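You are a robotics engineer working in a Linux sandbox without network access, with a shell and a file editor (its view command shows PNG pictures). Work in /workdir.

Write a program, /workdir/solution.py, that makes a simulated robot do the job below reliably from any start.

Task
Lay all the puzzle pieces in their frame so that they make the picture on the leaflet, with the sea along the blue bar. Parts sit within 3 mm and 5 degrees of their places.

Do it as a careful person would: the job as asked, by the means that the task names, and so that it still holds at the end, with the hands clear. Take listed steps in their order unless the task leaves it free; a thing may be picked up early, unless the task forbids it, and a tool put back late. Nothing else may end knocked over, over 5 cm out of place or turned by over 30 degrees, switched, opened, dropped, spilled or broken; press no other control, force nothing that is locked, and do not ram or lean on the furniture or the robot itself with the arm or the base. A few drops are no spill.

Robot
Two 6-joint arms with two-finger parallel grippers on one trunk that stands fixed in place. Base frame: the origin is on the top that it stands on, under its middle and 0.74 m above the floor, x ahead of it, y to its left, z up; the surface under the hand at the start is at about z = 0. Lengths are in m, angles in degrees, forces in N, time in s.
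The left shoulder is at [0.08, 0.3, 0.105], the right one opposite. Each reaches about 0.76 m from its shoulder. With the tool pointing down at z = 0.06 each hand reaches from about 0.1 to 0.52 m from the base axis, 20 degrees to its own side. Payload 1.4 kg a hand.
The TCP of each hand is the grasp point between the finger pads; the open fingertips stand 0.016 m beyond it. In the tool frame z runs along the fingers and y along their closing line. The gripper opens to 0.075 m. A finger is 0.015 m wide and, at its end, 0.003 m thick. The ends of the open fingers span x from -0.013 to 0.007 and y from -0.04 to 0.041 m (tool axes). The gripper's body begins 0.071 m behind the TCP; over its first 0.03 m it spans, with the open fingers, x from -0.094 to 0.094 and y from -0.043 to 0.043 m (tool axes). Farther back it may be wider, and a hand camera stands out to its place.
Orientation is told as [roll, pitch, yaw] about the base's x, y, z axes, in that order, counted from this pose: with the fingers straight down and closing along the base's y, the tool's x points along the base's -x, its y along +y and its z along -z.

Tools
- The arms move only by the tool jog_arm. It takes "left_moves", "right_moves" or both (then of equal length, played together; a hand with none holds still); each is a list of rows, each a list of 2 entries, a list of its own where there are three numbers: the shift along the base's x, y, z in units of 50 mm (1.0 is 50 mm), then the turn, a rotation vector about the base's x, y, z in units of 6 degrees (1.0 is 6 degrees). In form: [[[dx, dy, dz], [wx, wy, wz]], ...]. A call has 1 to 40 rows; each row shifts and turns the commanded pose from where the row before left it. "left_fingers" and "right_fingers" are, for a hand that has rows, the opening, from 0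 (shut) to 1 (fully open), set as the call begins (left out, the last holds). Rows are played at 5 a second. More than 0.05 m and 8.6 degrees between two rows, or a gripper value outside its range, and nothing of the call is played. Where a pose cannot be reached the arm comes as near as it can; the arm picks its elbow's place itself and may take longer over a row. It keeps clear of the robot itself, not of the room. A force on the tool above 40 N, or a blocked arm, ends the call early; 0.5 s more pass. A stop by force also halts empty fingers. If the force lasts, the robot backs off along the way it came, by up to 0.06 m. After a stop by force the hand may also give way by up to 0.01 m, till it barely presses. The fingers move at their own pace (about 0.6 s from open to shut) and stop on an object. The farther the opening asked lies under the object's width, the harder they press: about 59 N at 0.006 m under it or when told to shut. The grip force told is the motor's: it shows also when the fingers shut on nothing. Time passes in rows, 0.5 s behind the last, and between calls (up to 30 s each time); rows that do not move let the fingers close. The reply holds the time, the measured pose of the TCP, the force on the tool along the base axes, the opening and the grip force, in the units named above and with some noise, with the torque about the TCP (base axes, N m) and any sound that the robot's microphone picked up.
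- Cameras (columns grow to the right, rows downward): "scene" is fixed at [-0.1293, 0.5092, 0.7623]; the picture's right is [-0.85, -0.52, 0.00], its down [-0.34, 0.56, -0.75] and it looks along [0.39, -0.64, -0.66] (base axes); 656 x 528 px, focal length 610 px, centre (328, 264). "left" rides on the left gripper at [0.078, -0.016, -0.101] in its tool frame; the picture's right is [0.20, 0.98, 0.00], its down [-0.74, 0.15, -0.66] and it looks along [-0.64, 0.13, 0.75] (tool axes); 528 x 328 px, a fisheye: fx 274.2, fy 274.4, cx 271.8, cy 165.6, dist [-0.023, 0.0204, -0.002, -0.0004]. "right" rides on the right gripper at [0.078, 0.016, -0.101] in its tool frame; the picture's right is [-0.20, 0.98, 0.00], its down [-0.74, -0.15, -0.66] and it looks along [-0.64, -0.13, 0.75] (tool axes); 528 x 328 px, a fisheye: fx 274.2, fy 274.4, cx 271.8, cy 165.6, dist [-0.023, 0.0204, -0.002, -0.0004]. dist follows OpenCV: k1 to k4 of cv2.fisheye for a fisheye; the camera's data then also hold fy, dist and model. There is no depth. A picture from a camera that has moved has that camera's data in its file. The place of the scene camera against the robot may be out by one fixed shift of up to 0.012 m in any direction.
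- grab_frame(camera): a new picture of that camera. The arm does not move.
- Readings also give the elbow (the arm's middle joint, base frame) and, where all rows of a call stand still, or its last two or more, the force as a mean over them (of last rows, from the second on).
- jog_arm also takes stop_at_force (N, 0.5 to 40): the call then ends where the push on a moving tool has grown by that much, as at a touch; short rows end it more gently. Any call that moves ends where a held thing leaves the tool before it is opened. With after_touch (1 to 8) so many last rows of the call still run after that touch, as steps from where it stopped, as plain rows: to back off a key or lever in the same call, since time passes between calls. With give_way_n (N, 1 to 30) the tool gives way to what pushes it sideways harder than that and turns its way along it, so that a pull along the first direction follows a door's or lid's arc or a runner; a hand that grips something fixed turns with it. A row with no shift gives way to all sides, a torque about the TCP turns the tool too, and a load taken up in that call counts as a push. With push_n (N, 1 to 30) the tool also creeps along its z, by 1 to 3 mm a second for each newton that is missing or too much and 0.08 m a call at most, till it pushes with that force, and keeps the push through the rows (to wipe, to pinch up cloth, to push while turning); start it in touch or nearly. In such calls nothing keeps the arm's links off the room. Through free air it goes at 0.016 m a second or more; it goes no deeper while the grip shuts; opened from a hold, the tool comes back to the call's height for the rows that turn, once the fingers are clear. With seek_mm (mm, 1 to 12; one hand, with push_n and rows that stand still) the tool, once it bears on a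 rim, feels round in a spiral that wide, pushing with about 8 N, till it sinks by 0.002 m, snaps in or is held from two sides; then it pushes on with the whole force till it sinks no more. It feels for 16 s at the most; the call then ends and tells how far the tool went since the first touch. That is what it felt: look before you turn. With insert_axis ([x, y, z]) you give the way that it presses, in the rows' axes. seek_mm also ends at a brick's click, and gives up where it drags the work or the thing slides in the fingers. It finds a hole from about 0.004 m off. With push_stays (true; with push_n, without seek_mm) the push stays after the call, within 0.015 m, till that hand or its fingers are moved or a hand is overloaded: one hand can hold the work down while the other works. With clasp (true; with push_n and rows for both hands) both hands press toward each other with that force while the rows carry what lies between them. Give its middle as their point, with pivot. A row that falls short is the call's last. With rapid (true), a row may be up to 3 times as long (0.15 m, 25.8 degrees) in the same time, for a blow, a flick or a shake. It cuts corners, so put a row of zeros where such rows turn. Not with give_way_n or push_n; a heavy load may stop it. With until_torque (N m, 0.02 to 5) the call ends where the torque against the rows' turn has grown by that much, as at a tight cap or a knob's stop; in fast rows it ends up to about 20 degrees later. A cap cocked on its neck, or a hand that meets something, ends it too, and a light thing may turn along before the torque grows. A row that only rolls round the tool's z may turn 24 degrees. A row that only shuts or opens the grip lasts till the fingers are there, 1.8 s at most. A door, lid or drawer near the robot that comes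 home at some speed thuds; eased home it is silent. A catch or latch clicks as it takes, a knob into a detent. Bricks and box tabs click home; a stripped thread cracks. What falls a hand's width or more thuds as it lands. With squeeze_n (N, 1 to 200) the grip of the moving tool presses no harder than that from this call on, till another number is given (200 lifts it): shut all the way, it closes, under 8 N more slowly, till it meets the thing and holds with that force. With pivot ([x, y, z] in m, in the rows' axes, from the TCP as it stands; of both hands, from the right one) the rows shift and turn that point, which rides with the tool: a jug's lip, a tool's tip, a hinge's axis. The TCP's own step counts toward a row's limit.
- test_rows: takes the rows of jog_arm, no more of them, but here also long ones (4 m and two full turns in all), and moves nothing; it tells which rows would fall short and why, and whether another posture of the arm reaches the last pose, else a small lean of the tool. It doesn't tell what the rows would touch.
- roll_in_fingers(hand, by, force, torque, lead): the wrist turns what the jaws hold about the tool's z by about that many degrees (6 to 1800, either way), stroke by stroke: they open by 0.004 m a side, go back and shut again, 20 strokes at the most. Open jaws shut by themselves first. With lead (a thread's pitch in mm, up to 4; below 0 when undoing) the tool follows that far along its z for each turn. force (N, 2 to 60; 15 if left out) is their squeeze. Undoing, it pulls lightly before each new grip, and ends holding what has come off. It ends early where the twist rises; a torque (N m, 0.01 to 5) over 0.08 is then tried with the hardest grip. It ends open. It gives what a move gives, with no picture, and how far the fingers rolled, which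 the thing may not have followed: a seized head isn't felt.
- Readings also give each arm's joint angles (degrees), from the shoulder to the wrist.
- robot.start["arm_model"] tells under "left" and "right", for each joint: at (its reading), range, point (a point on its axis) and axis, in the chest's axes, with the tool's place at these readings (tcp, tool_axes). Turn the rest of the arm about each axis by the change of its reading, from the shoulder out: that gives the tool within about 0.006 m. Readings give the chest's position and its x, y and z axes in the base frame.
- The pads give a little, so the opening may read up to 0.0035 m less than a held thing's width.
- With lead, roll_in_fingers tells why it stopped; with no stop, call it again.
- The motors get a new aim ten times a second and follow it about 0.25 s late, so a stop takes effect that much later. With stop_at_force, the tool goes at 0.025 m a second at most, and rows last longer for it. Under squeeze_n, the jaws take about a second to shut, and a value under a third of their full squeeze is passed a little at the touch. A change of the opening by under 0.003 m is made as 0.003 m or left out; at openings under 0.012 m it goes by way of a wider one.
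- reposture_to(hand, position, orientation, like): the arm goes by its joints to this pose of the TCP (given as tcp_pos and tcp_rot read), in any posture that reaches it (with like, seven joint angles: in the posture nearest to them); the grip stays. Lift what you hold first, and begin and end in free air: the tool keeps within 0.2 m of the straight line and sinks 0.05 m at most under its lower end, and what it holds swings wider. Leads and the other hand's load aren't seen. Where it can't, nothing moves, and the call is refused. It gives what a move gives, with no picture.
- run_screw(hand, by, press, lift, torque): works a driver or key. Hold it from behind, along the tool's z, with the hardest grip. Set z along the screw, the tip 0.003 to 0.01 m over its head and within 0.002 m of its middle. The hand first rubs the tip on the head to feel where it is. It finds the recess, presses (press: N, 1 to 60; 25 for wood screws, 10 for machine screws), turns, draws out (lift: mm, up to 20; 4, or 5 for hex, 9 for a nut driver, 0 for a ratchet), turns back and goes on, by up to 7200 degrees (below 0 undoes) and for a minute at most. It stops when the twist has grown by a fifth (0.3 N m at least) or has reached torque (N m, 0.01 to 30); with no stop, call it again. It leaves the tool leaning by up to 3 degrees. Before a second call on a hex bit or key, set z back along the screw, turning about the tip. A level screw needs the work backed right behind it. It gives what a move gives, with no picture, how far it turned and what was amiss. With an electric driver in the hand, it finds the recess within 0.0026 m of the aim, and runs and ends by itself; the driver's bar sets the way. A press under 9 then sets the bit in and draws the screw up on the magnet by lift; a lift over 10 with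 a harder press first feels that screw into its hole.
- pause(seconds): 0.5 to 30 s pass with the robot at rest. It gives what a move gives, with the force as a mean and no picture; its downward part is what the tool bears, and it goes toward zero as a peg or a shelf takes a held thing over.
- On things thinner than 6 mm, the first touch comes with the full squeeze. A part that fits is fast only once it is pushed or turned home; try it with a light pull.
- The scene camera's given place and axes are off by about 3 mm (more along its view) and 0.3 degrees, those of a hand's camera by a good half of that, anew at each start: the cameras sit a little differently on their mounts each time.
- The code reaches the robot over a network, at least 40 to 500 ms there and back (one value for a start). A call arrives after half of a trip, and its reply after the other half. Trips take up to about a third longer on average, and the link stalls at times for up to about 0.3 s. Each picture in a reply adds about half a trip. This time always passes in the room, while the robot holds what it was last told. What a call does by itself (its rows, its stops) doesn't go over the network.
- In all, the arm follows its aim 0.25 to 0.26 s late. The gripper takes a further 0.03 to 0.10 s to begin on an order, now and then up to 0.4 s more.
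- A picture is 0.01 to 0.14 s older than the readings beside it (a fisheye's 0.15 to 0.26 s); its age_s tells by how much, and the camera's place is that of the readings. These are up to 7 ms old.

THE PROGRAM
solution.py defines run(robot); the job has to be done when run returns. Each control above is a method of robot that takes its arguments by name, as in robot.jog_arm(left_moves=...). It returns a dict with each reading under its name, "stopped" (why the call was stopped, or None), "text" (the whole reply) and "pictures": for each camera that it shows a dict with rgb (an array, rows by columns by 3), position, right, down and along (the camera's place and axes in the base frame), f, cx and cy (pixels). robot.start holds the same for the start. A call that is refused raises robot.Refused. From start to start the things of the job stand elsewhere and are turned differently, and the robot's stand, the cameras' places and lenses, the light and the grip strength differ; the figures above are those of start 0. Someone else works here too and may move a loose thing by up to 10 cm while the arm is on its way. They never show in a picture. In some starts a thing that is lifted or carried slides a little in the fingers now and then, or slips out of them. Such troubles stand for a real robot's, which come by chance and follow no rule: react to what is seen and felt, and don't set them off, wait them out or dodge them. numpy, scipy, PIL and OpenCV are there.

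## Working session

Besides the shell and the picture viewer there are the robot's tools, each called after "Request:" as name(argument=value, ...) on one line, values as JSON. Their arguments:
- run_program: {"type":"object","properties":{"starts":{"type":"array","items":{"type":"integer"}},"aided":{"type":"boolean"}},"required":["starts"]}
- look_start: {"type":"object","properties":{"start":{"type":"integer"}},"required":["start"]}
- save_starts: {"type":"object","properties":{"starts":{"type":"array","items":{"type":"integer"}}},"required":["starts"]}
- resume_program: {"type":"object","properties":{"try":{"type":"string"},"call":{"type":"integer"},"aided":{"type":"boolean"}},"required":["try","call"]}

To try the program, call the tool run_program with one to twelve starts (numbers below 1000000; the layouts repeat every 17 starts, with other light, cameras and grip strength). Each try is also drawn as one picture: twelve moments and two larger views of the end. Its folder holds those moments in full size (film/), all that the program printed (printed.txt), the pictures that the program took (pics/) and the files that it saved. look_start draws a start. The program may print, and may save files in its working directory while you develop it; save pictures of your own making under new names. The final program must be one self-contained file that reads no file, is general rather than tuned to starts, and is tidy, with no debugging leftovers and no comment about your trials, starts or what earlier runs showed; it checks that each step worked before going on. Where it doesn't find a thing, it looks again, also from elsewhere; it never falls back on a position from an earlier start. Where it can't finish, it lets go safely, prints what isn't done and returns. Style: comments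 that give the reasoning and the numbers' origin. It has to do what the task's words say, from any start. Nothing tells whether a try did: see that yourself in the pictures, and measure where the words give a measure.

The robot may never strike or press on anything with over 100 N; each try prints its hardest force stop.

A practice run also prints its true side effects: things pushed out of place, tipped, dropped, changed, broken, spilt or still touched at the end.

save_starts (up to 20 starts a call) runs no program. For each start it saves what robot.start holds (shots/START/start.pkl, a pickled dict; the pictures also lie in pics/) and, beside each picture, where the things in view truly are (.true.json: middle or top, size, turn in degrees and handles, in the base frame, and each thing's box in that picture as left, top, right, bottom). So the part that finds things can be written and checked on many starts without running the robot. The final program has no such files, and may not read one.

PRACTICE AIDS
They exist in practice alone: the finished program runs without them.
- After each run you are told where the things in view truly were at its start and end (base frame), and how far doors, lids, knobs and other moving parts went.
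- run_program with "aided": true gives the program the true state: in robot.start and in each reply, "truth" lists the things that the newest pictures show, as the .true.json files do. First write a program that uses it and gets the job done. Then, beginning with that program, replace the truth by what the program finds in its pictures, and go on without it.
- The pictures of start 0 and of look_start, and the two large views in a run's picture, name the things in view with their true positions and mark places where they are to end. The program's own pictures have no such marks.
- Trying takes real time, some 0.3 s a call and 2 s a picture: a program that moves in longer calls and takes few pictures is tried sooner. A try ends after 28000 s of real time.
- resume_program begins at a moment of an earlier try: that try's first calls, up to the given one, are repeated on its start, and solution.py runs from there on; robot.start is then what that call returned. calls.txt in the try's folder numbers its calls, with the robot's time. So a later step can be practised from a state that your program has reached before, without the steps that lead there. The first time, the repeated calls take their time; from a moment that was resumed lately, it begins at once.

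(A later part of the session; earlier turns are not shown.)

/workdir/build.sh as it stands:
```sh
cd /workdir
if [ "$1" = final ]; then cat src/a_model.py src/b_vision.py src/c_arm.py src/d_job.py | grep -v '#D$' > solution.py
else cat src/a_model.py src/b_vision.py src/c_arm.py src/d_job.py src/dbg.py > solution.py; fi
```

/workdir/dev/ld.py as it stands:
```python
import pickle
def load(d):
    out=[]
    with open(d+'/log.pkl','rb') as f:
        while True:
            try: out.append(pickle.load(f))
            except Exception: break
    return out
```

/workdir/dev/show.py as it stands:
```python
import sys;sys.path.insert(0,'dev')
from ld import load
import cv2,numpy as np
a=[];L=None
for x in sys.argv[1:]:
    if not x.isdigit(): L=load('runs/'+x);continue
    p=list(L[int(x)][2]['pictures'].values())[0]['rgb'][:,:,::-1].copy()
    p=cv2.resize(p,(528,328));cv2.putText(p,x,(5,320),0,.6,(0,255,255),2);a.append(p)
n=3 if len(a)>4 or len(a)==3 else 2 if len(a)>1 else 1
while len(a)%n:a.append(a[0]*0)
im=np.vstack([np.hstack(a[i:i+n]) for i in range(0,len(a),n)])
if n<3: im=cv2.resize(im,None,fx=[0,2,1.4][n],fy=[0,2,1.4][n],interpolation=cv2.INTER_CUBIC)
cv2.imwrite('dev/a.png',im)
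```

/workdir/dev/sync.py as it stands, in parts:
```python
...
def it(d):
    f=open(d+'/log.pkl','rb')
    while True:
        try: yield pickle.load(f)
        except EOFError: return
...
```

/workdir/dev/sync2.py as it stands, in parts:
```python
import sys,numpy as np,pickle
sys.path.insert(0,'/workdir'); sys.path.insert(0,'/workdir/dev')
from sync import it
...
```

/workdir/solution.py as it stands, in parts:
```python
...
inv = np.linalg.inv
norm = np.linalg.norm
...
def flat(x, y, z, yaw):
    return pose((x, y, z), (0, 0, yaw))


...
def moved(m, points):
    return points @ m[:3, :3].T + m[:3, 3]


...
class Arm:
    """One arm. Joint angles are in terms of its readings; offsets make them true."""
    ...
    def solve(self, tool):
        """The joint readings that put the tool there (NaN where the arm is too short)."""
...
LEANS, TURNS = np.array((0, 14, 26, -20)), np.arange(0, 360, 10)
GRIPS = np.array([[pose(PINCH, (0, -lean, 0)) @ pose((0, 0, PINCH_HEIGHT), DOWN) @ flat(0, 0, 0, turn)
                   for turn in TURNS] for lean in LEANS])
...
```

```bash
cd /workdir && cat > dev/fitcol.py <<'EOF'
import sys,numpy as np,pickle,re
sys.path.insert(0,'/workdir'); sys.path.insert(0,'/workdir/dev')
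import solution as S
from solution import *
class R: start=pickle.load(open('shots/14/start.pkl','rb'))
arm=Arm(R,'right',np.zeros(6))
D=[]
for l in open('runs/010_start14/printed.txt'):
    w=l.split()
    if w[0]=='place': x,y=int(w[1]),int(w[2]); continue
    if not re.fullmatch(r'-?\d+',w[0]): continue
    row=GRIPS[list(LEANS).index(int(w[0]))]
    res={int(a.split(':')[0]):a.split(':')[2] for a in w[1:]}
    for g in row:
        t=flat(x,y,6,0)@inv(g); q=arm.solve(t)
        if np.isnan(q[0]) or round(q[5]) not in res or abs(q[5])>112: continue
        r=res[round(q[5])]
        if r.startswith('1'): continue
        D.append((t,r=='ok',(x,y,w[0],round(q[5]),r),q))
ok=np.array([d[1] for d in D]); print(len(D),ok.sum())
F={}
for px in range(-100,101,10):
  for py in range(-60,61,10):
    for pz in (10,-40,-80,-100,-166):
        P=np.array([moved(d[0],np.array((px,py,pz)))[:2] for d in D])
        F[('foot',px,py,pz)]=norm(P-(60,-300),axis=1)
        F[('stand',px,py,pz)]=norm(P,axis=1)
        if pz==10: F[('plate',px,py,pz)]=norm(np.maximum(abs(P-(60,-300))-(36,100),0),axis=1)
left=~ok
for i in range(9):
    k=max(F,key=lambda k:(left&(F[k]<F[k][ok].min())).sum())
    n=(left&(F[k]<F[k][ok].min())); print(k,round(F[k][ok].min(),1),n.sum()); left&=~n
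print(left.sum(),[D[i][2] for i in np.flatnonzero(left)])
pickle.dump(D,open('dev/coll.pkl','wb'))
EOF
python3 dev/fitcol.py
```

```text
602 314
('foot', -40, 0, -100) 122.1 75
('foot', 90, 20, -100) 70.4 58
('stand', -50, -10, -100) 94.6 46
('plate', -30, -10, 10) 38.2 36
('plate', -30, 0, 10) 34.1 13
('plate', -100, 0, 10) 43.7 5
('stand', -50, -60, -166) 62.0 4
('foot', 10, -60, -80) 54.2 4
('stand', -20, -60, -40) 49.7 3
44 [(40, -158, '0', 74, '3/11'), (40, -158, '0', 65, '3/14'), (40, -158, '0', 57, '3/5'), (40, -158, '0', -45, '3/5'), (40, -158, '0', -53, '3/10'), (40, -158, '0', -62, '3/14'), (40, -158, '14', 60, '3/6'), (40, -158, '14', 52, '3/5'), (40, -158, '26', 32, '23/62'), (40, -158, '26', -14, '3/17'), (40, -158, '-20', 99, '3/9'), (40, -158, '-20', 89, '3/21'), (40, -158, '-20', 78, '3/20'), (40, -158, '-20', 67, '3/17'), (40, -158, '-20', 56, '3/9'), (40, -158, '-20', -30, '3/6'), (40, -158, '-20', -41, '3/13'), (40, -158, '-20', -52, '3/20'), (40, -158, '-20', -63, '3/20'), (40, -158, '-20', -74, '3/15'), (40, -158, '-20', -85, '3/14'), (49, -98, '26', -19, '3/14'), (49, -98, '-20', 7, '3/21'), (98, -430, '0', -35, '3/6'), (98, -430, '0', -43, '3/12'), (98, -430, '0', -51, '3/14'), (98, -430, '0', 75, '3/15'), (98, -430, '0', 66, '3/11'), (98, -430, '14', 8, '3/6'), (98, -430, '14', -40, '3/9'), (98, -430, '14', 59, '3/6'), (98, -430, '-20', 80, '3/21'), (98, -430, '-20', 69, '3/19'), (98, -430, '-20', 58, '3/13'), (98, -430, '-20', -28, '3/8'), (98, -430, '-20', -39, '3/14'), (98, -430, '-20', -50, '3/20'), (98, -430, '-20', -61, '3/22'), (98, -430, '-20', -72, '3/18'), (98, -430, '-20', 102, '3/21'), (98, -430, '-20', 91, '3/23'), (63, -462, '0', 7, '3/8'), (153, -217, '14', 53, '3/10'), (153, -217, '26', 43, '3/10')]
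```

```bash
cd /workdir && cat >> dev/fitcol.py <<'EOF'
G={}
for px in range(-100,101,10):
  for py in range(0,61,10):
    for pz in (10,-40,-80,-100,-166):
        P=np.array([moved(d[0],np.array([(px,py,pz),(px,-py,pz)]))[:,:2] for d in D])
        G[('foot',px,py,pz)]=norm(P-(60,-300),axis=2).min(1)
        G[('stand',px,py,pz)]=norm(P,axis=2).min(1)
        if pz>-50: G[('plate',px,py,pz)]=norm(np.maximum(abs(P-(60,-300))-(16,80),0),axis=2).min(1)
left=~ok
for i in range(9):
    k=max(G,key=lambda k:(left&(G[k]<np.sort(G[k][ok])[1])).sum())
    n=(left&(G[k]<np.sort(G[k][ok])[1])); print(k,np.sort(G[k][ok])[:4],n.sum()); left&=~n
print(left.sum(),[D[i][2] for i in np.flatnonzero(left)])
EOF
python3 dev/fitcol.py | tail -10
```

```text
('plate', -20, 0, -40) [57.44 64.56 65.52 66.11] 104
('foot', -30, 0, -100) [118.19 119.03 119.55 119.58] 57
('stand', -60, 10, -100) [77.96 81.44 84.56 85.39] 41
('foot', 100, 0, -80) [45.98 49.31 49.36 49.44] 24
('plate', 10, 60, -40) [ 6.85  7.23 10.35 11.84] 14
('plate', 60, 10, -40) [4.64 5.06 5.27 6.3 ] 5
('stand', -30, 40, -40) [54.48 58.98 60.54 60.85] 4
('stand', -70, 60, -166) [33.35 37.57 39.15 49.22] 3
('foot', 80, 50, -166) [19.41 20.26 22.36 30.9 ] 3
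33 [(40, -158, '0', 24, '3/25'), (40, -158, '0', 17, '3/37'), (40, -158, '0', -45, '3/5'), (40, -158, '14', 52, '3/5'), (40, -158, '14', 32, '23/17'), (40, -158, '14', 26, '23/34'), (40, -158, '26', 32, '23/62'), (40, -158, '26', 26, '23/59'), (40, -158, '-20', -41, '3/13'), (49, -98, '0', 84, '3/22'), (49, -98, '0', 74, '23/10'), (49, -98, '14', 72, '23/47'), (49, -98, '26', -112, '3/29'), (49, -98, '26', 63, '23/73'), (49, -98, '-20', 7, '3/21'), (98, -430, '0', -35, '3/6'), (98, -430, '14', 8, '3/6'), (63, -462, '0', 7, '3/8'), (63, -462, '-20', 31, '23/25'), (169, -327, '0', -56, '3/31'), (169, -327, '0', 32, '3/35'), (169, -327, '14', -55, '3/19'), (169, -327, '14', 24, '3/23'), (169, -327, '14', 19, '3/32'), (169, -327, '14', 13, '3/34'), (153, -217, '0', 28, '3/33'), (153, -217, '0', 21, '3/49'), (153, -217, '14', 22, '3/11'), (153, -217, '14', 16, '3/18'), (153, -217, '14', 10, '3/20'), (153, -217, '14', 5, '3/18'), (153, -217, '14', -1, '3/8'), (153, -217, '-20', -68, '3/20')]
```

```bash
cd /workdir && bash build.sh && python3 - <<'EOF'
import sys; sys.path.insert(0,'dev')
from sync import it
for d,k in (('runs/008_start7','left'),('runs/008_start4','right')):
  last=0
  for i,(n,a,r) in enumerate(it(d)):
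    if n=='jog_arm' and a.get(k+'_fingers')==0 and len(a[k+'_moves'])==5: print(i,r[k+'_gripper_width'],r[k+'_grip_force'],r[k+'_ft_force'],round(r['clock']-last,1), [l for l in r['text'].split('\n') if not l.startswith(('left','right','chest','clock'))],end=' | ')
    last=r.get('clock',last)
    if d[-1]=='7' and i in (380,381): print(i,r[k+'_gripper_width'])
  print()
EOF
python3 dev/show.py 008_start7 379 385 390 394
```

```text
15 0.0112 57.0 [0.1, -0.7, 0.7] 2.2 [] | 36 0.0116 57.3 [-1.5, -2.5, 0.1] 2.1 [] | 57 0.0116 57.6 [-1.5, 0.8, -0.1] 2.1 [] | 93 0.0112 57.4 [-1.3, 0.9, -0.8] 2.1 [] | 116 0.0112 57.0 [0.5, -0.6, -0.3] 2.1 [] | 141 0.0112 56.5 [1.4, 1.7, 0.0] 2.1 [] | 166 0.0116 57.2 [0.2, 0.3, -0.4] 2.5 [] | 190 0.0116 57.4 [-0.2, -0.9, -0.2] 2.1 [] | 211 0.0116 56.6 [0.2, -4.6, 1.0] 2.1 [] | 239 0.0116 56.6 [-0.1, 0.4, -0.3] 2.1 [] | 266 0.0116 57.3 [0.6, -0.3, 0.1] 2.1 [] | 317 0.0112 57.4 [0.1, 0.2, -0.1] 2.3 [] | 347 0.0116 56.7 [-1.1, -0.3, 0.9] 2.1 [] | 380 0.029 57.0 [5.4, 2.7, 1.6] 2.1 [] | 380 0.029
381 0.038
391 0.0116 57.3 [1.1, 0.7, 0.2] 2.1 [] | 
15 0.0114 55.0 [-0.5, -4.0, 0.2] 2.3 [] | 43 0.0114 55.4 [0.4, -1.1, 0.0] 2.5 [] | 64 0.0117 54.9 [0.6, -0.1, -1.3] 2.3 [] | 92 0.0114 55.1 [-0.4, 0.5, 0.3] 2.4 [] | 115 0.0111 54.9 [-1.2, 0.7, 1.4] 2.3 [] | 136 0.0114 55.3 [-0.1, 1.5, -0.4] 2.3 [] | 160 0.0114 54.8 [-3.5, -1.6, -0.1] 2.5 [] | 183 0.0114 54.7 [1.2, -0.5, 0.6] 2.3 [] | 212 0.0117 54.9 [-0.9, 0.2, -0.4] 2.8 [] | 263 0.0114 55.2 [2.1, 1.9, 1.1] 2.3 [] | 288 0.0117 55.2 [1.7, -4.0, 0.1] 2.3 [] | 330 0.0111 55.1 [-0.9, 1.2, -0.1] 2.3 [] | 348 0.0114 54.8 [-0.3, 0.7, 0.1] 2.3 [] | 371 0.0111 54.7 [0.5, 1.3, 0.4] 2.3 [] | 392 0.0111 55.0 [1.2, 1.6, 0.1] 2.5 [] | 
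```

View /workdir/dev/a.png

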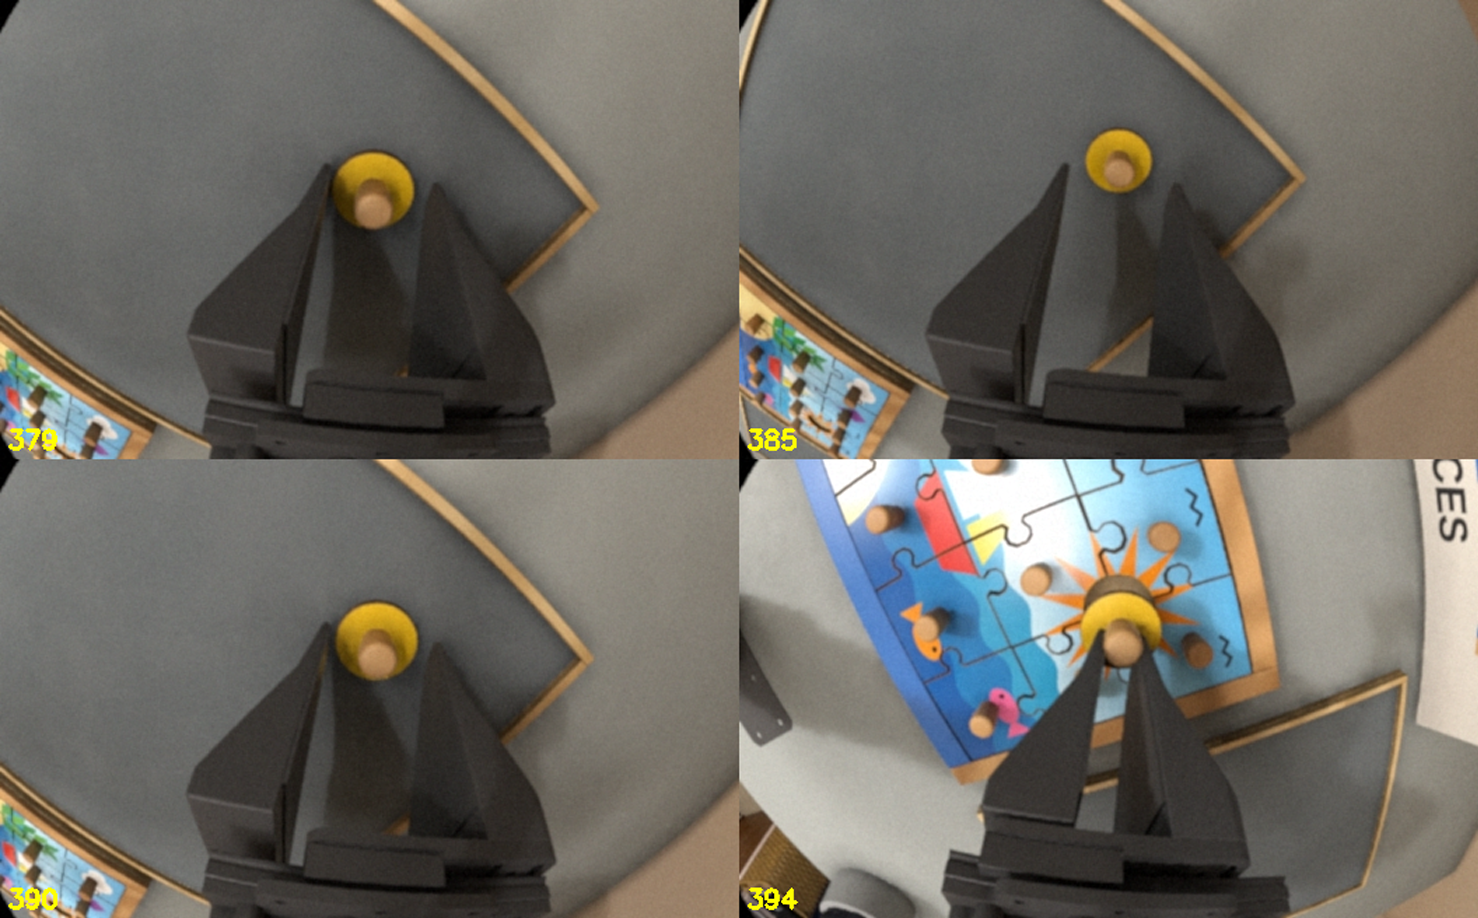

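```bash
cd /workdir && for s in 4 7; do awk '/LAY 12/{c=1} c' runs/008_start$s/printed.txt | grep  "try\|dip\|BLOCK\|laid? 12\|grip" | cut -c1-150 | head -40; echo; done; grep -h -B1 BLOCKED runs/008_*/printed.txt | grep try | cut -c1-130
```

```text
[395 813]   grip 12 [ 1.03 -0.62  0.73  8.58 -1.58  2.23] [ 0.63 -0.44 19.82] 0.88 11.1
[395 813]   try 0 height 38.8 top 41.2 miss 11.66 tilt 2.2 [ 0.06 -1.09 38.84  8.76  0.79  9.78]
[397 818]   grip 12 [-0.44  0.14  1.04 -0.04 -0.04 -0.02] [ 0.19 -0.3  20.86] 0.88 11.1
[397 818]   try 1 height 7.0 top 7.3 miss 0.75 tilt 0.9 [1.06 0.22 6.97 1.38 0.12 9.66]
[398 821]   dip -1.11 dq [-0.05 -0.09  0.05 -0.06 -0.03  0.03]
[400 826]   grip 12 [-0.16 -0.16  0.37 -0.13 -0.09 -0.05] [ 0.03 -0.45 21.23] 0.85 11.4
[400 826]   try 2 height 10.0 top 10.3 miss 2.46 tilt 0.6 [-1.26 -0.9   9.96  1.32  0.47  9.53]
[402 831]   grip 12 [-0.24  0.05  0.51 -0.11 -0.04 -0.04] [-0.21 -0.41 21.74] 0.88 11.4
[402 831]   try 3 height 9.8 top 10.2 miss 0.40 tilt 0.5 [-0.41  1.1   9.77  1.69  0.1   9.64]
[403 833]   dip 1.59 dq [-0.01 -0.19  0.01  0.04 -0.1  -0.07]
[404 833]   grip 12 [ 0.37  0.14 -0.38 -8.51  1.48 -2.26] [ 0.15 -0.27 21.36] 0.92 11.4
[404 833]   try 4 height 5.4 top 7.7 miss 0.44 tilt 8.6 [ 0.51 -0.93  5.4  -8.57 -0.93  9.6 ]
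[404 833]   BLOCKED
[405 836]   dip -1.55 dq [-0.02 -0.27  0.12 -0.16  0.08  0.09]
[407 841]   grip 12 [-0.51 -0.23  1.01 -0.05 -0.02 -0.01] [-0.35 -0.5  22.37] 0.88 11.4
[407 841]   try 5 height 8.4 top 8.6 miss 3.30 tilt 0.7 [ 0.85 -2.44  8.36  0.78  0.2   9.37]
[409 846]   grip 12 [ 0.04  0.04 -0.16  0.04  0.    0.01] [-0.31 -0.46 22.21] 0.88 11.4
[409 846]   try 6 height 8.3 top 8.6 miss 0.80 tilt 0.7 [ 0.08 -0.06  8.25  1.35  0.31  9.38]
[410 848]   dip 1.19 dq [ 0.08  0.17 -0.06  0.07 -0.05 -0.08]
[411 848]   grip 12 [-0.1  -0.15  0.13  0.05 -0.03  0.01] [-0.41 -0.61 22.34] 0.96 11.4
[411 848]   try 7 height 3.7 top 3.8 miss 0.71 tilt 0.7 [ 0.67 -1.78  3.74  0.22 -0.01  9.38]
[414 853]   laid? 12 [ 0.17 -0.    0.  ] [ 0.86  1.    0.95 -4.29 -4.25]
[417 860]   laid? 12 [ 0.17 -0.    0.  ] [0. 0. 0. 0. 0.]
[420 865]   laid? 12 [ 0.56 -0.22 -0.  ] [ 0.76  0.84  0.94 -1.69 -1.64]

[394 814]   grip 12 [ 3.4   0.47  2.23 -0.04 -0.02 -0.01] [ 3.79  0.51 21.62] 1.0 11.6
[394 814]   try 0 height 36.3 top 36.7 miss 9.79 tilt 4.2 [-1.08 -1.05 36.25 -0.54 -1.43 29.95]
[396 820]   grip 12 [-0.22  0.11  0.3  -0.01  0.   -0.  ] [ 3.57  0.62 21.92] 1.0 11.6
[396 820]   try 1 height 7.4 top 7.7 miss 6.95 tilt 2.3 [-5.37 -2.51  7.43  0.41 -0.75 30.16]
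[397 822]   dip -0.76 dq [ 0.21 -0.49  0.52  0.11 -0.12 -0.04]
[399 826]   grip 12 [ 0.09  0.08 -0.03  0.08 -0.01  0.02] [ 3.66  0.69 21.89] 0.96 11.6
[399 826]   try 2 height 5.9 top 6.2 miss 3.84 tilt 1.6 [-2.25 -2.33  5.91  0.52 -0.78 30.18]
[400 829]   dip -1.08 dq [ 0.07 -0.42  0.39  0.01 -0.05 -0.01]
[402 834]   grip 12 [-0.14 -0.05  0.18  0.01  0.03  0.  ] [ 3.51  0.65 22.07] 1.0 11.6
[402 834]   try 3 height 6.5 top 6.6 miss 6.27 tilt 2.0 [-4.76 -2.67  6.46  0.33 -0.52 30.4 ]
[403 836]   dip -0.97 dq [ 0.19  0.19 -0.   -0.04 -0.09 -0.07]
[405 841]   grip 12 [ 0.28  0.05 -0.32  0.1  -0.01  0.02] [ 3.8   0.69 21.75] 1.0 11.6
[405 841]   try 4 height 7.3 top 7.4 miss 3.85 tilt 0.9 [-1.79 -2.24  7.29  0.18 -0.44 30.52]
[406 843]   dip -0.79 dq [ 0.2  -0.12  0.12 -0.1   0.03  0.01]
[408 848]   grip 12 [ 0.01 -0.28 -0.04 -0.08  0.04 -0.02] [ 3.81  0.42 21.7 ] 1.0 11.6
[408 848]   try 5 height 11.2 top 11.5 miss 0.94 tilt 0.2 [ 0.87  0.86 11.17  0.77 -1.11 30.36]
[410 852]   grip 12 [ 0.02  0.01 -0.1  -0.03  0.03 -0.01] [ 3.82  0.42 21.61] 1.0 11.6
[410 852]   try 6 height 11.2 top 11.7 miss 0.50 tilt 0.2 [ 1.72  1.95 11.21  1.   -1.38 30.36]
[411 855]   dip 1.64 dq [ 0.03 -0.54  0.    0.07  0.03 -0.07]
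[412 855]   grip 12 [-0.07 -0.04  0.2  -0.07 -0.01 -0.02] [ 3.76  0.38 21.8 ] 0.96 11.6
[412 855]   try 7 height 5.8 top 6.0 miss 0.47 tilt 0.4 [ 0.76  0.61  5.82  0.4  -0.58 30.36]
[413 857]   dip 0.53 dq [ 0.   -0.53  0.    0.    0.    0.  ]
[414 857]   grip 12 [ 0.06 -0.   -0.16 -0.12 -0.02 -0.03] [ 3.81  0.38 21.65] 0.96 11.6
[414 857]   try 8 height 6.0 top 6.2 miss 0.42 tilt 0.4 [ 0.76  0.63  6.    0.47 -0.66 30.36]
[414 857]   BLOCKED
[415 860]   dip -1.05 dq [-0.06 -0.4   0.04 -0.08 -0.09  0.04]
[417 864]   grip 12 [-0.06  0.02  0.21 -0.06 -0.01 -0.01] [ 3.75  0.4  21.85] 1.0 11.6
[417 864]   try 9 height 7.7 top 8.0 miss 0.81 tilt 0.5 [ 0.18  0.45  7.72  0.51 -0.71 30.45]
[418 867]   dip 0.92 dq [-0.01 -0.67 -0.11  0.07  0.07  0.05]
[419 867]   grip 12 [-0.06  0.03  0.11 -0.15 -0.01 -0.04] [ 3.69  0.44 21.97] 1.0 11.6
[419 867]   try 10 height 7.1 top 7.4 miss 0.74 tilt 0.6 [ 0.09  0.34  7.12  0.56 -0.75 30.44]
[420 869]   dip 0.8 dq [-0.15 -0.42 -0.01  0.04  0.04  0.04]
[421 869]   grip 12 [-0.44  0.07  0.83 -0.08  0.02 -0.02] [ 3.25  0.51 22.8 ] 1.0 11.6
[421 869]   try 11 height 4.6 top 4.8 miss 0.34 tilt 0.7 [ 0.03 -0.11  4.58  0.41 -0.5  30.44]
[424 873]   laid? 12 [-0.21 -0.56 -0.  ] [ 0.98  0.95  0.97 -3.6  -3.51]
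[427 876]   laid? 12 [-0.21 -0.56 -0.  ] [ 0.  0.  0. -0. -0.]
[430 889]   laid? 12 [-0.25 -0.98 -0.  ] [ 0.52  0.91  0.9  -0.49 -0.44]

[127 260]   try 7 height 5.4 top 6.0 miss 0.29 tilt 0.8 [ 0.39  0.72  5.39  0.87 -0.44  0.05]
[138 280]   try 12 height 6.6 top 7.3 miss 0.71 tilt 0.5 [ 0.76  1.35  6.6   0.95 -0.21 -0.14]
[168 330]   try 5 height 6.1 top 6.5 miss 0.46 tilt 0.4 [ 0.57  0.94  6.11  0.64 -0.11 -0.02]
[234 454]   try 9 height 7.4 top 7.7 miss 0.93 tilt 0.1 [ 0.07 -0.29  7.42  0.38 -0.27 -0.41]
[247 478]   try 15 height 6.6 top 7.0 miss 0.15 tilt 0.3 [ 0.07  0.38  6.63  0.73  0.04 -0.24]
[285 597]   try 8 height 7.4 top 7.5 miss 0.51 tilt 0.7 [-0.93  0.25  7.42  0.1  -0.14 -0.03]
[294 634]   try 12 height 6.9 top 7.5 miss 0.90 tilt 0.5 [-1.24  0.44  6.94  0.68  0.57  0.08]
[355 797]   try 15 height 7.2 top 7.7 miss 1.24 tilt 0.2 [-1.1   1.45  7.23  0.28  0.57  0.51]
[489 1038]   try 7 height 5.5 top 6.2 miss 0.68 tilt 0.9 [ 0.71  0.62  5.52  1.1  -0.27  0.44]
[498 1054]   try 11 height 5.6 top 5.8 miss 0.61 tilt 0.1 [ 0.36 -0.26  5.65  0.22 -0.13  0.51]
[75 161]   try 4 height 5.4 top 7.4 miss 0.70 tilt 3.1 [0.87 0.75 5.42 0.84 2.96 0.04]
[227 477]   try 6 height 5.2 top 5.4 miss 0.34 tilt 0.2 [-0.14  0.32  5.2   0.06  0.28  0.  ]
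[240 503]   try 12 height 5.9 top 6.3 miss 0.30 tilt 0.4 [-0.25  0.46  5.85  0.55  0.39  0.04]
[247 516]   try 15 height 5.8 top 5.9 miss 0.69 tilt 0.2 [-0.21  0.98  5.82  0.22  0.04  0.24]
[303 627]   try 6 height 5.0 top 5.1 miss 0.77 tilt 0.1 [-0.27 -0.64  5.04  0.01  0.08  0.02]
[404 833]   try 4 height 5.4 top 7.7 miss 0.44 tilt 8.6 [ 0.51 -0.93  5.4  -8.57 -0.93  9.6 ]
[72 142]   try 6 height 7.2 top 8.0 miss 0.61 tilt 0.5 [ 0.12  1.24  7.21  0.68 -0.9  -0.2 ]
[281 577]   try 6 height 6.0 top 6.3 miss 0.58 tilt 0.7 [ 0.21  1.1   5.99  0.09 -0.64  0.07]
[295 605]   try 12 height 6.0 top 6.3 miss 1.08 tilt 0.8 [ 0.11  1.57  5.98 -0.07 -0.53  0.  ]
[414 857]   try 8 height 6.0 top 6.2 miss 0.42 tilt 0.4 [ 0.76  0.63  6.    0.47 -0.66 30.36]
```

```bash
cd /workdir && for s in 4 7 14; do awk '/LAY/{k=$4; n=0} /best place/{n++; if(n==2) printf "%s:%s ", k, $NF}' runs/008_start$s/printed.txt; echo; done; sed -n '/LAY 11/,/SETDOWN/p' runs/008_start7/printed.txt | grep "best place\|frame" | head -14 | cut -c1-150; python3 dev/show.py 008_start7 279 293
```

```text
0:1.28 1:0.93 2:0.69 3:0.74 4:0.67 5:0.61 6:0.71 7:0.44 8:1.02 8:1.0 9:0.84 10:0.71 11:0.74 12:0.59 
1:1.34 2:0.85 3:0.85 4:1.35 5:0.73 6:0.8 7:0.81 8:1.08 9:0.65 10:0.68 11:0.34 11:0.39 0:0.78 12:1.0 
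0:1.28 2:1.34 4:0.96 5:0.81 6:0.84 7:0.88 8:0.74 9:0.59 3:0.66 1:0.57 1:0.79 3:0.51 9:0.69 11:0.81 11:0.87 
[269 554]   frame [318.98 267.09  14.9 ] [-87.33   0.69   0.33   0.78   0.92] [0.2  0.14 0.26]
[269 554]   best place [0.37 0.26 0.21] room 0.27
[271 559]   frame [321.22 266.64  14.4 ] [-87.16   0.3    0.32   0.85   0.95] [0.18 0.12 0.17]
[271 559]   best place [0.34 0.28 0.19] room 0.34
[273 563]   frame [321.14 266.32  14.17] [-87.16   0.38   0.32   0.86   0.95] [0.18 0.12 0.17]
[273 563]   best place [0.33 0.29 0.17] room 0.36
[275 568]   frame [321.11 266.23  14.38] [-87.24   0.35   0.31   0.84   0.95] [0.18 0.12 0.17]
[275 568]   best place [0.33 0.26 0.18] room 0.38
[277 572]   frame [320.96 265.97  14.41] [-87.29   0.39   0.31   0.89   0.96] [0.18 0.12 0.17]
[277 572]   best place [0.34 0.27 0.17] room 0.37
[279 575]   frame [320.8  265.96  14.09] [-87.34   0.39   0.31   0.89   0.96] [0.18 0.12 0.17]
[279 575]   best place [0.32 0.27 0.18] room 0.39
[281 577]   frame [320.99 265.75  14.13] [-87.38   0.31   0.31   0.88   0.95] [0.18 0.12 0.17]
[281 577]   best place [0.32 0.27 0.18] room 0.38
```

View /workdir/dev/a.png

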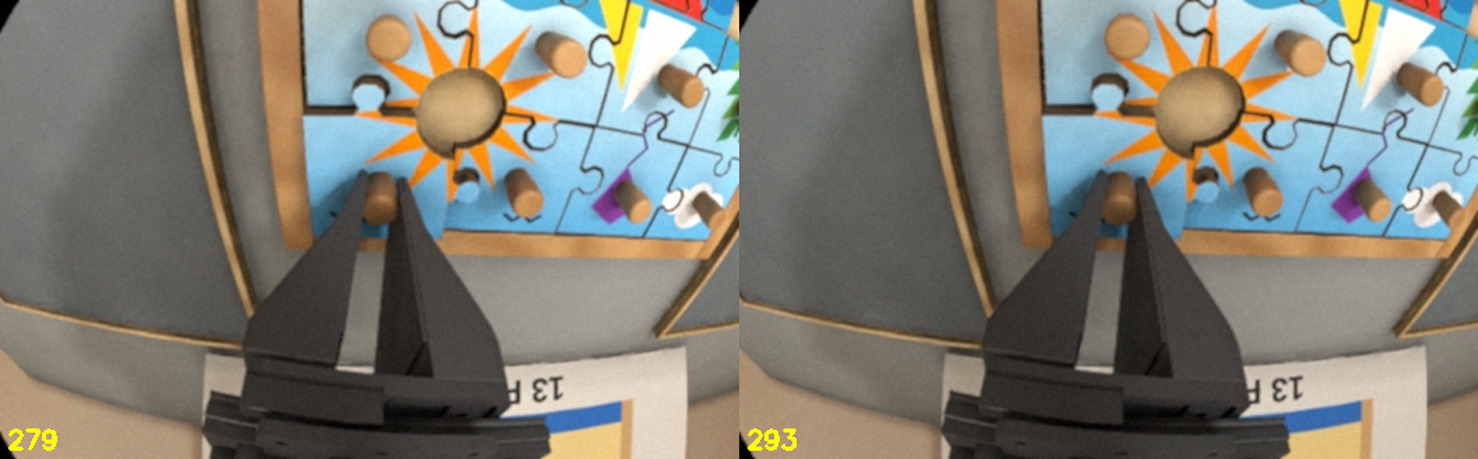

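```bash
cd /workdir && python3 - <<'EOF'
import json,glob
for s in range(17):
    seen={}
    for f in glob.glob(f'shots/{s}/pics/*.true.json'):
        j=json.load(open(f))
        for t in (j if isinstance(j,list) else j.get('things',j)):
            if 'piece' not in t['name']: seen[t['name']]=t
    def sh(t): return [round(1000*v) for v in (t.get('middle') or t.get('top'))]
    print(s,'; '.join(f"{n.replace('puzzle ','')} {sh(t)}"+(f" {[round(1000*v) for v in t['size']]}" if 'tray' not in n and 'frame' not in n and (s==0 or 'leaflet' not in n) else '') for n,t in sorted(seen.items())))
EOF
cat dev/fake.py
```

```text
"""crude offline robot: ideal arm with noise, flat rendering; only for catching coding errors"""
import sys;sys.path[:0]=['/workdir','/workdir/dev']
import solution as S,numpy as np,pickle,cv2,os
from solution import *
os.chdir('/tmp')
class Fake:
    class Refused(Exception): pass
    def __init__(s,n):
        s.start=pickle.load(open(f'/workdir/shots/{n}/start.pkl','rb'));s.rng=np.random.default_rng(0)
        os.chdir('/workdir');import json;T=json.load(open(f'shots/{n}/pics/000_scene.true.json'));os.chdir('/tmp');T=T if isinstance(T,list) else T['things']
        P=[t for t in T if 'piece' in t['name']];assert len(P)==13
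        s.P={}
        for k,t in enumerate(P):
            c=(OUTLINES[k].max(0)+OUTLINES[k].min(0))/2;s.P[k]=flat(t['centre'][0]*1e3,t['centre'][1]*1e3,t['centre'][2]*1e3-6,t['yaw'])@flat(*-c,0,0)
        f=T[0];s.F=flat(f['centre'][0]*1e3,f['centre'][1]*1e3,14,-90)
        s.A={n:Arm(s,n,s.rng.normal(0,1,6)) for n in('left','right')};s.w={n:75 for n in s.A};s.h={n:None for n in s.A};s.t=0
        for n,a in s.A.items(): a.calibrate_mount(s.start['pictures'][n])
    def test_rows(s,**k): return {'text':'every row is in reach'}
    def jog_arm(s,**k):
        o={'stopped':None,'text':''}
        for n,a in s.A.items():
            if n+'_moves' not in k: continue
            if n+'_fingers' in k:
                s.w[n]=k[n+'_fingers']*75
                if s.w[n]<5:
                    for j,m in s.P.items():
                        g=inv(a.tool())@m
                        if s.h[n] is None and norm(g[:3,3]-(0,0,19))<10: g[1,3]=0;s.h[n]=(j,g)
                    if s.h[n]: s.w[n]=11.7
                elif s.h[n]:
                    j=s.h[n][0];m=s.P[j];s.P[j]=at_height(levelled(m),14 if apart(m,s.F)<120 else 12);s.h[n]=None
            assert len(k[n+'_moves'])<=40
            for d,w in k[n+'_moves']:
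                assert norm(d)<=1 and norm(w)*6<=8.6,(d,w)
                a.sent=pose(a.sent[:3,3]+np.multiply(d,50),pose(turn=np.multiply(w,6))[:3,:3]@a.sent[:3,:3]);c=a.solve(a.sent)+a.offsets;s.t+=.2
                assert not np.isnan(c[0])
                D=STICTION*(1+s.rng.normal(0,.03,6));a.joints=np.clip(a.joints,c-D,c+D)
            if s.h[n]: s.P[s.h[n][0]]=a.tool()@s.h[n][1]
            t=a.forward(a.joints);s.t+=.8
            o.update({n+'_tcp_pos':t[:3,3]/1e3,n+'_tcp_rot':Rotation.from_matrix(t[:3,:3]@DOWN).as_euler('xyz',degrees=True),n+'_gripper_width':s.w[n]/1e3,'clock':s.t})
        return o
    def grab_frame(s,camera):
        p=dict(s.start['pictures'][camera]);v=View(p,camera_of(p) if camera=='scene' else s.A[camera].tool()@s.A[camera].mount)
        h,w=p['rgb'].shape[:2];K=3;im=np.full((h*K,w*K,3),110,np.uint8)
        def fill(im,M,poly,c,z=0):
            poly=np.concatenate([np.linspace(a,b,2+int(norm(b-a)/4))[:-1] for a,b in zip(poly,np.roll(poly,-1,0))]) if len(poly)<60 else poly
            cv2.fillPoly(im,[np.int32(((v.pixels(moved(M,with_z(poly,z)))+.5)*K-.5)*16)],c,shift=4)
        fill(im,s.F,box(*FRAME_OUTER),WOOD);fill(im,s.F,box(*BLUE_BAR),BAR_BLUE);fill(im,s.F,box(*FRAME_INNER),(90,65,35))
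        for k,M in sorted(s.P.items(),key=lambda a:a[1][2,3]):
            if camera!='scene' and apart(M,v.camera)>330: continue
            m=np.zeros(im.shape[:2],np.uint8);fill(m,M,OUTLINES[k],1);l=np.zeros_like(im);l[:]=(160,210,235)
            for c,sh in DRAWING:
                q=sh-middle(k)
                if (q.min(0)<42).all() and (q.max(0)>-42).all(): fill(l,M,np.concatenate([np.linspace(a,b,2+int(norm(b-a)/6))[:-1] for a,b in zip(q.clip(-50,50),np.roll(q.clip(-50,50),-1,0))]),c)
            cv2.copyTo(l,m,im)
            for z in range(0,19,2): fill(im,M,oval(0,0,6.5,6.5),WOOD,z)
        p['rgb']=cv2.resize(im,(w,h),interpolation=cv2.INTER_AREA);return {'pictures':{camera:p}}
if __name__=='__main__':
    r=Fake(int(sys.argv[1]));S.run(r);print([round(apart(inv(r.F)@m,home(k)),1) for k,m in r.P.items()])Traceback (most recent call last):
  File "<stdin>", line 9, in <module>
  File "<stdin>", line 9, in <genexpr>
  File "<stdin>", line 8, in sh
TypeError: 'NoneType' object is not iterable
```

```bash
cd /workdir && python3 - <<'EOF'
import json,glob
for s in range(17):
    seen={}
    for f in glob.glob(f'shots/{s}/pics/*.true.json'):
        j=json.load(open(f))
        for t in (j if isinstance(j,list) else j.get('things',j)):
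            if 'piece' not in t['name']: seen[t['name']]=t
    def sh(t): return [round(1000*v) for v in (t.get('centre') or t.get('top'))][:2]
    print(s,'; '.join(f"{n.replace('puzzle ','')} {sh(t)}"+(f" {[round(1000*v) for v in t['size']]}" if 'tray' not in n and 'frame' not in n and (s==0 or 'leaflet' not in n) else '') for n,t in sorted(seen.items())))
EOF
```

```text
0 first tray [306, 40]; frame [266, -250]; leaflet [586, -250] [420, 193, 265]
1 first tray [366, 446]; frame [316, 150]; second tray [363, -150]
2 first tray [361, 559]; frame [316, 250]; second tray [356, -40]
3 first tray [306, 490]; frame [266, 200]; second tray [304, -99]
4 first tray [306, 40]; frame [266, -250]; second tray [306, -540]
5 first tray [356, 90]; frame [316, -200]; second tray [339, -500]
6 first tray [315, 492]; frame [266, 200]; second tray [306, -90]
7 first tray [356, 540]; frame [316, 250]; second tray [363, -49]
8 first tray [356, 90]; frame [316, -200]; second tray [360, -495]
9 first tray [306, 490]; frame [266, 200]; leaflet [586, 200]; second tray [315, -95]
10 first tray [363, 96]; frame [316, -200]; second tray [351, -506]
11 first tray [356, 190]; frame [316, -100]; second tray [347, -444]
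12 first tray [356, 90]; frame [320, -206]; second tray [361, -500]
13 first tray [356, 540]; frame [316, 250]; second tray [356, -40]
14 first tray [367, 448]; frame [316, 150]; second tray [356, -140]
15 first tray [356, 90]; frame [316, -200]; second tray [356, -490]
16 first tray [356, 90]; frame [316, -200]; second tray [362, -494]
```

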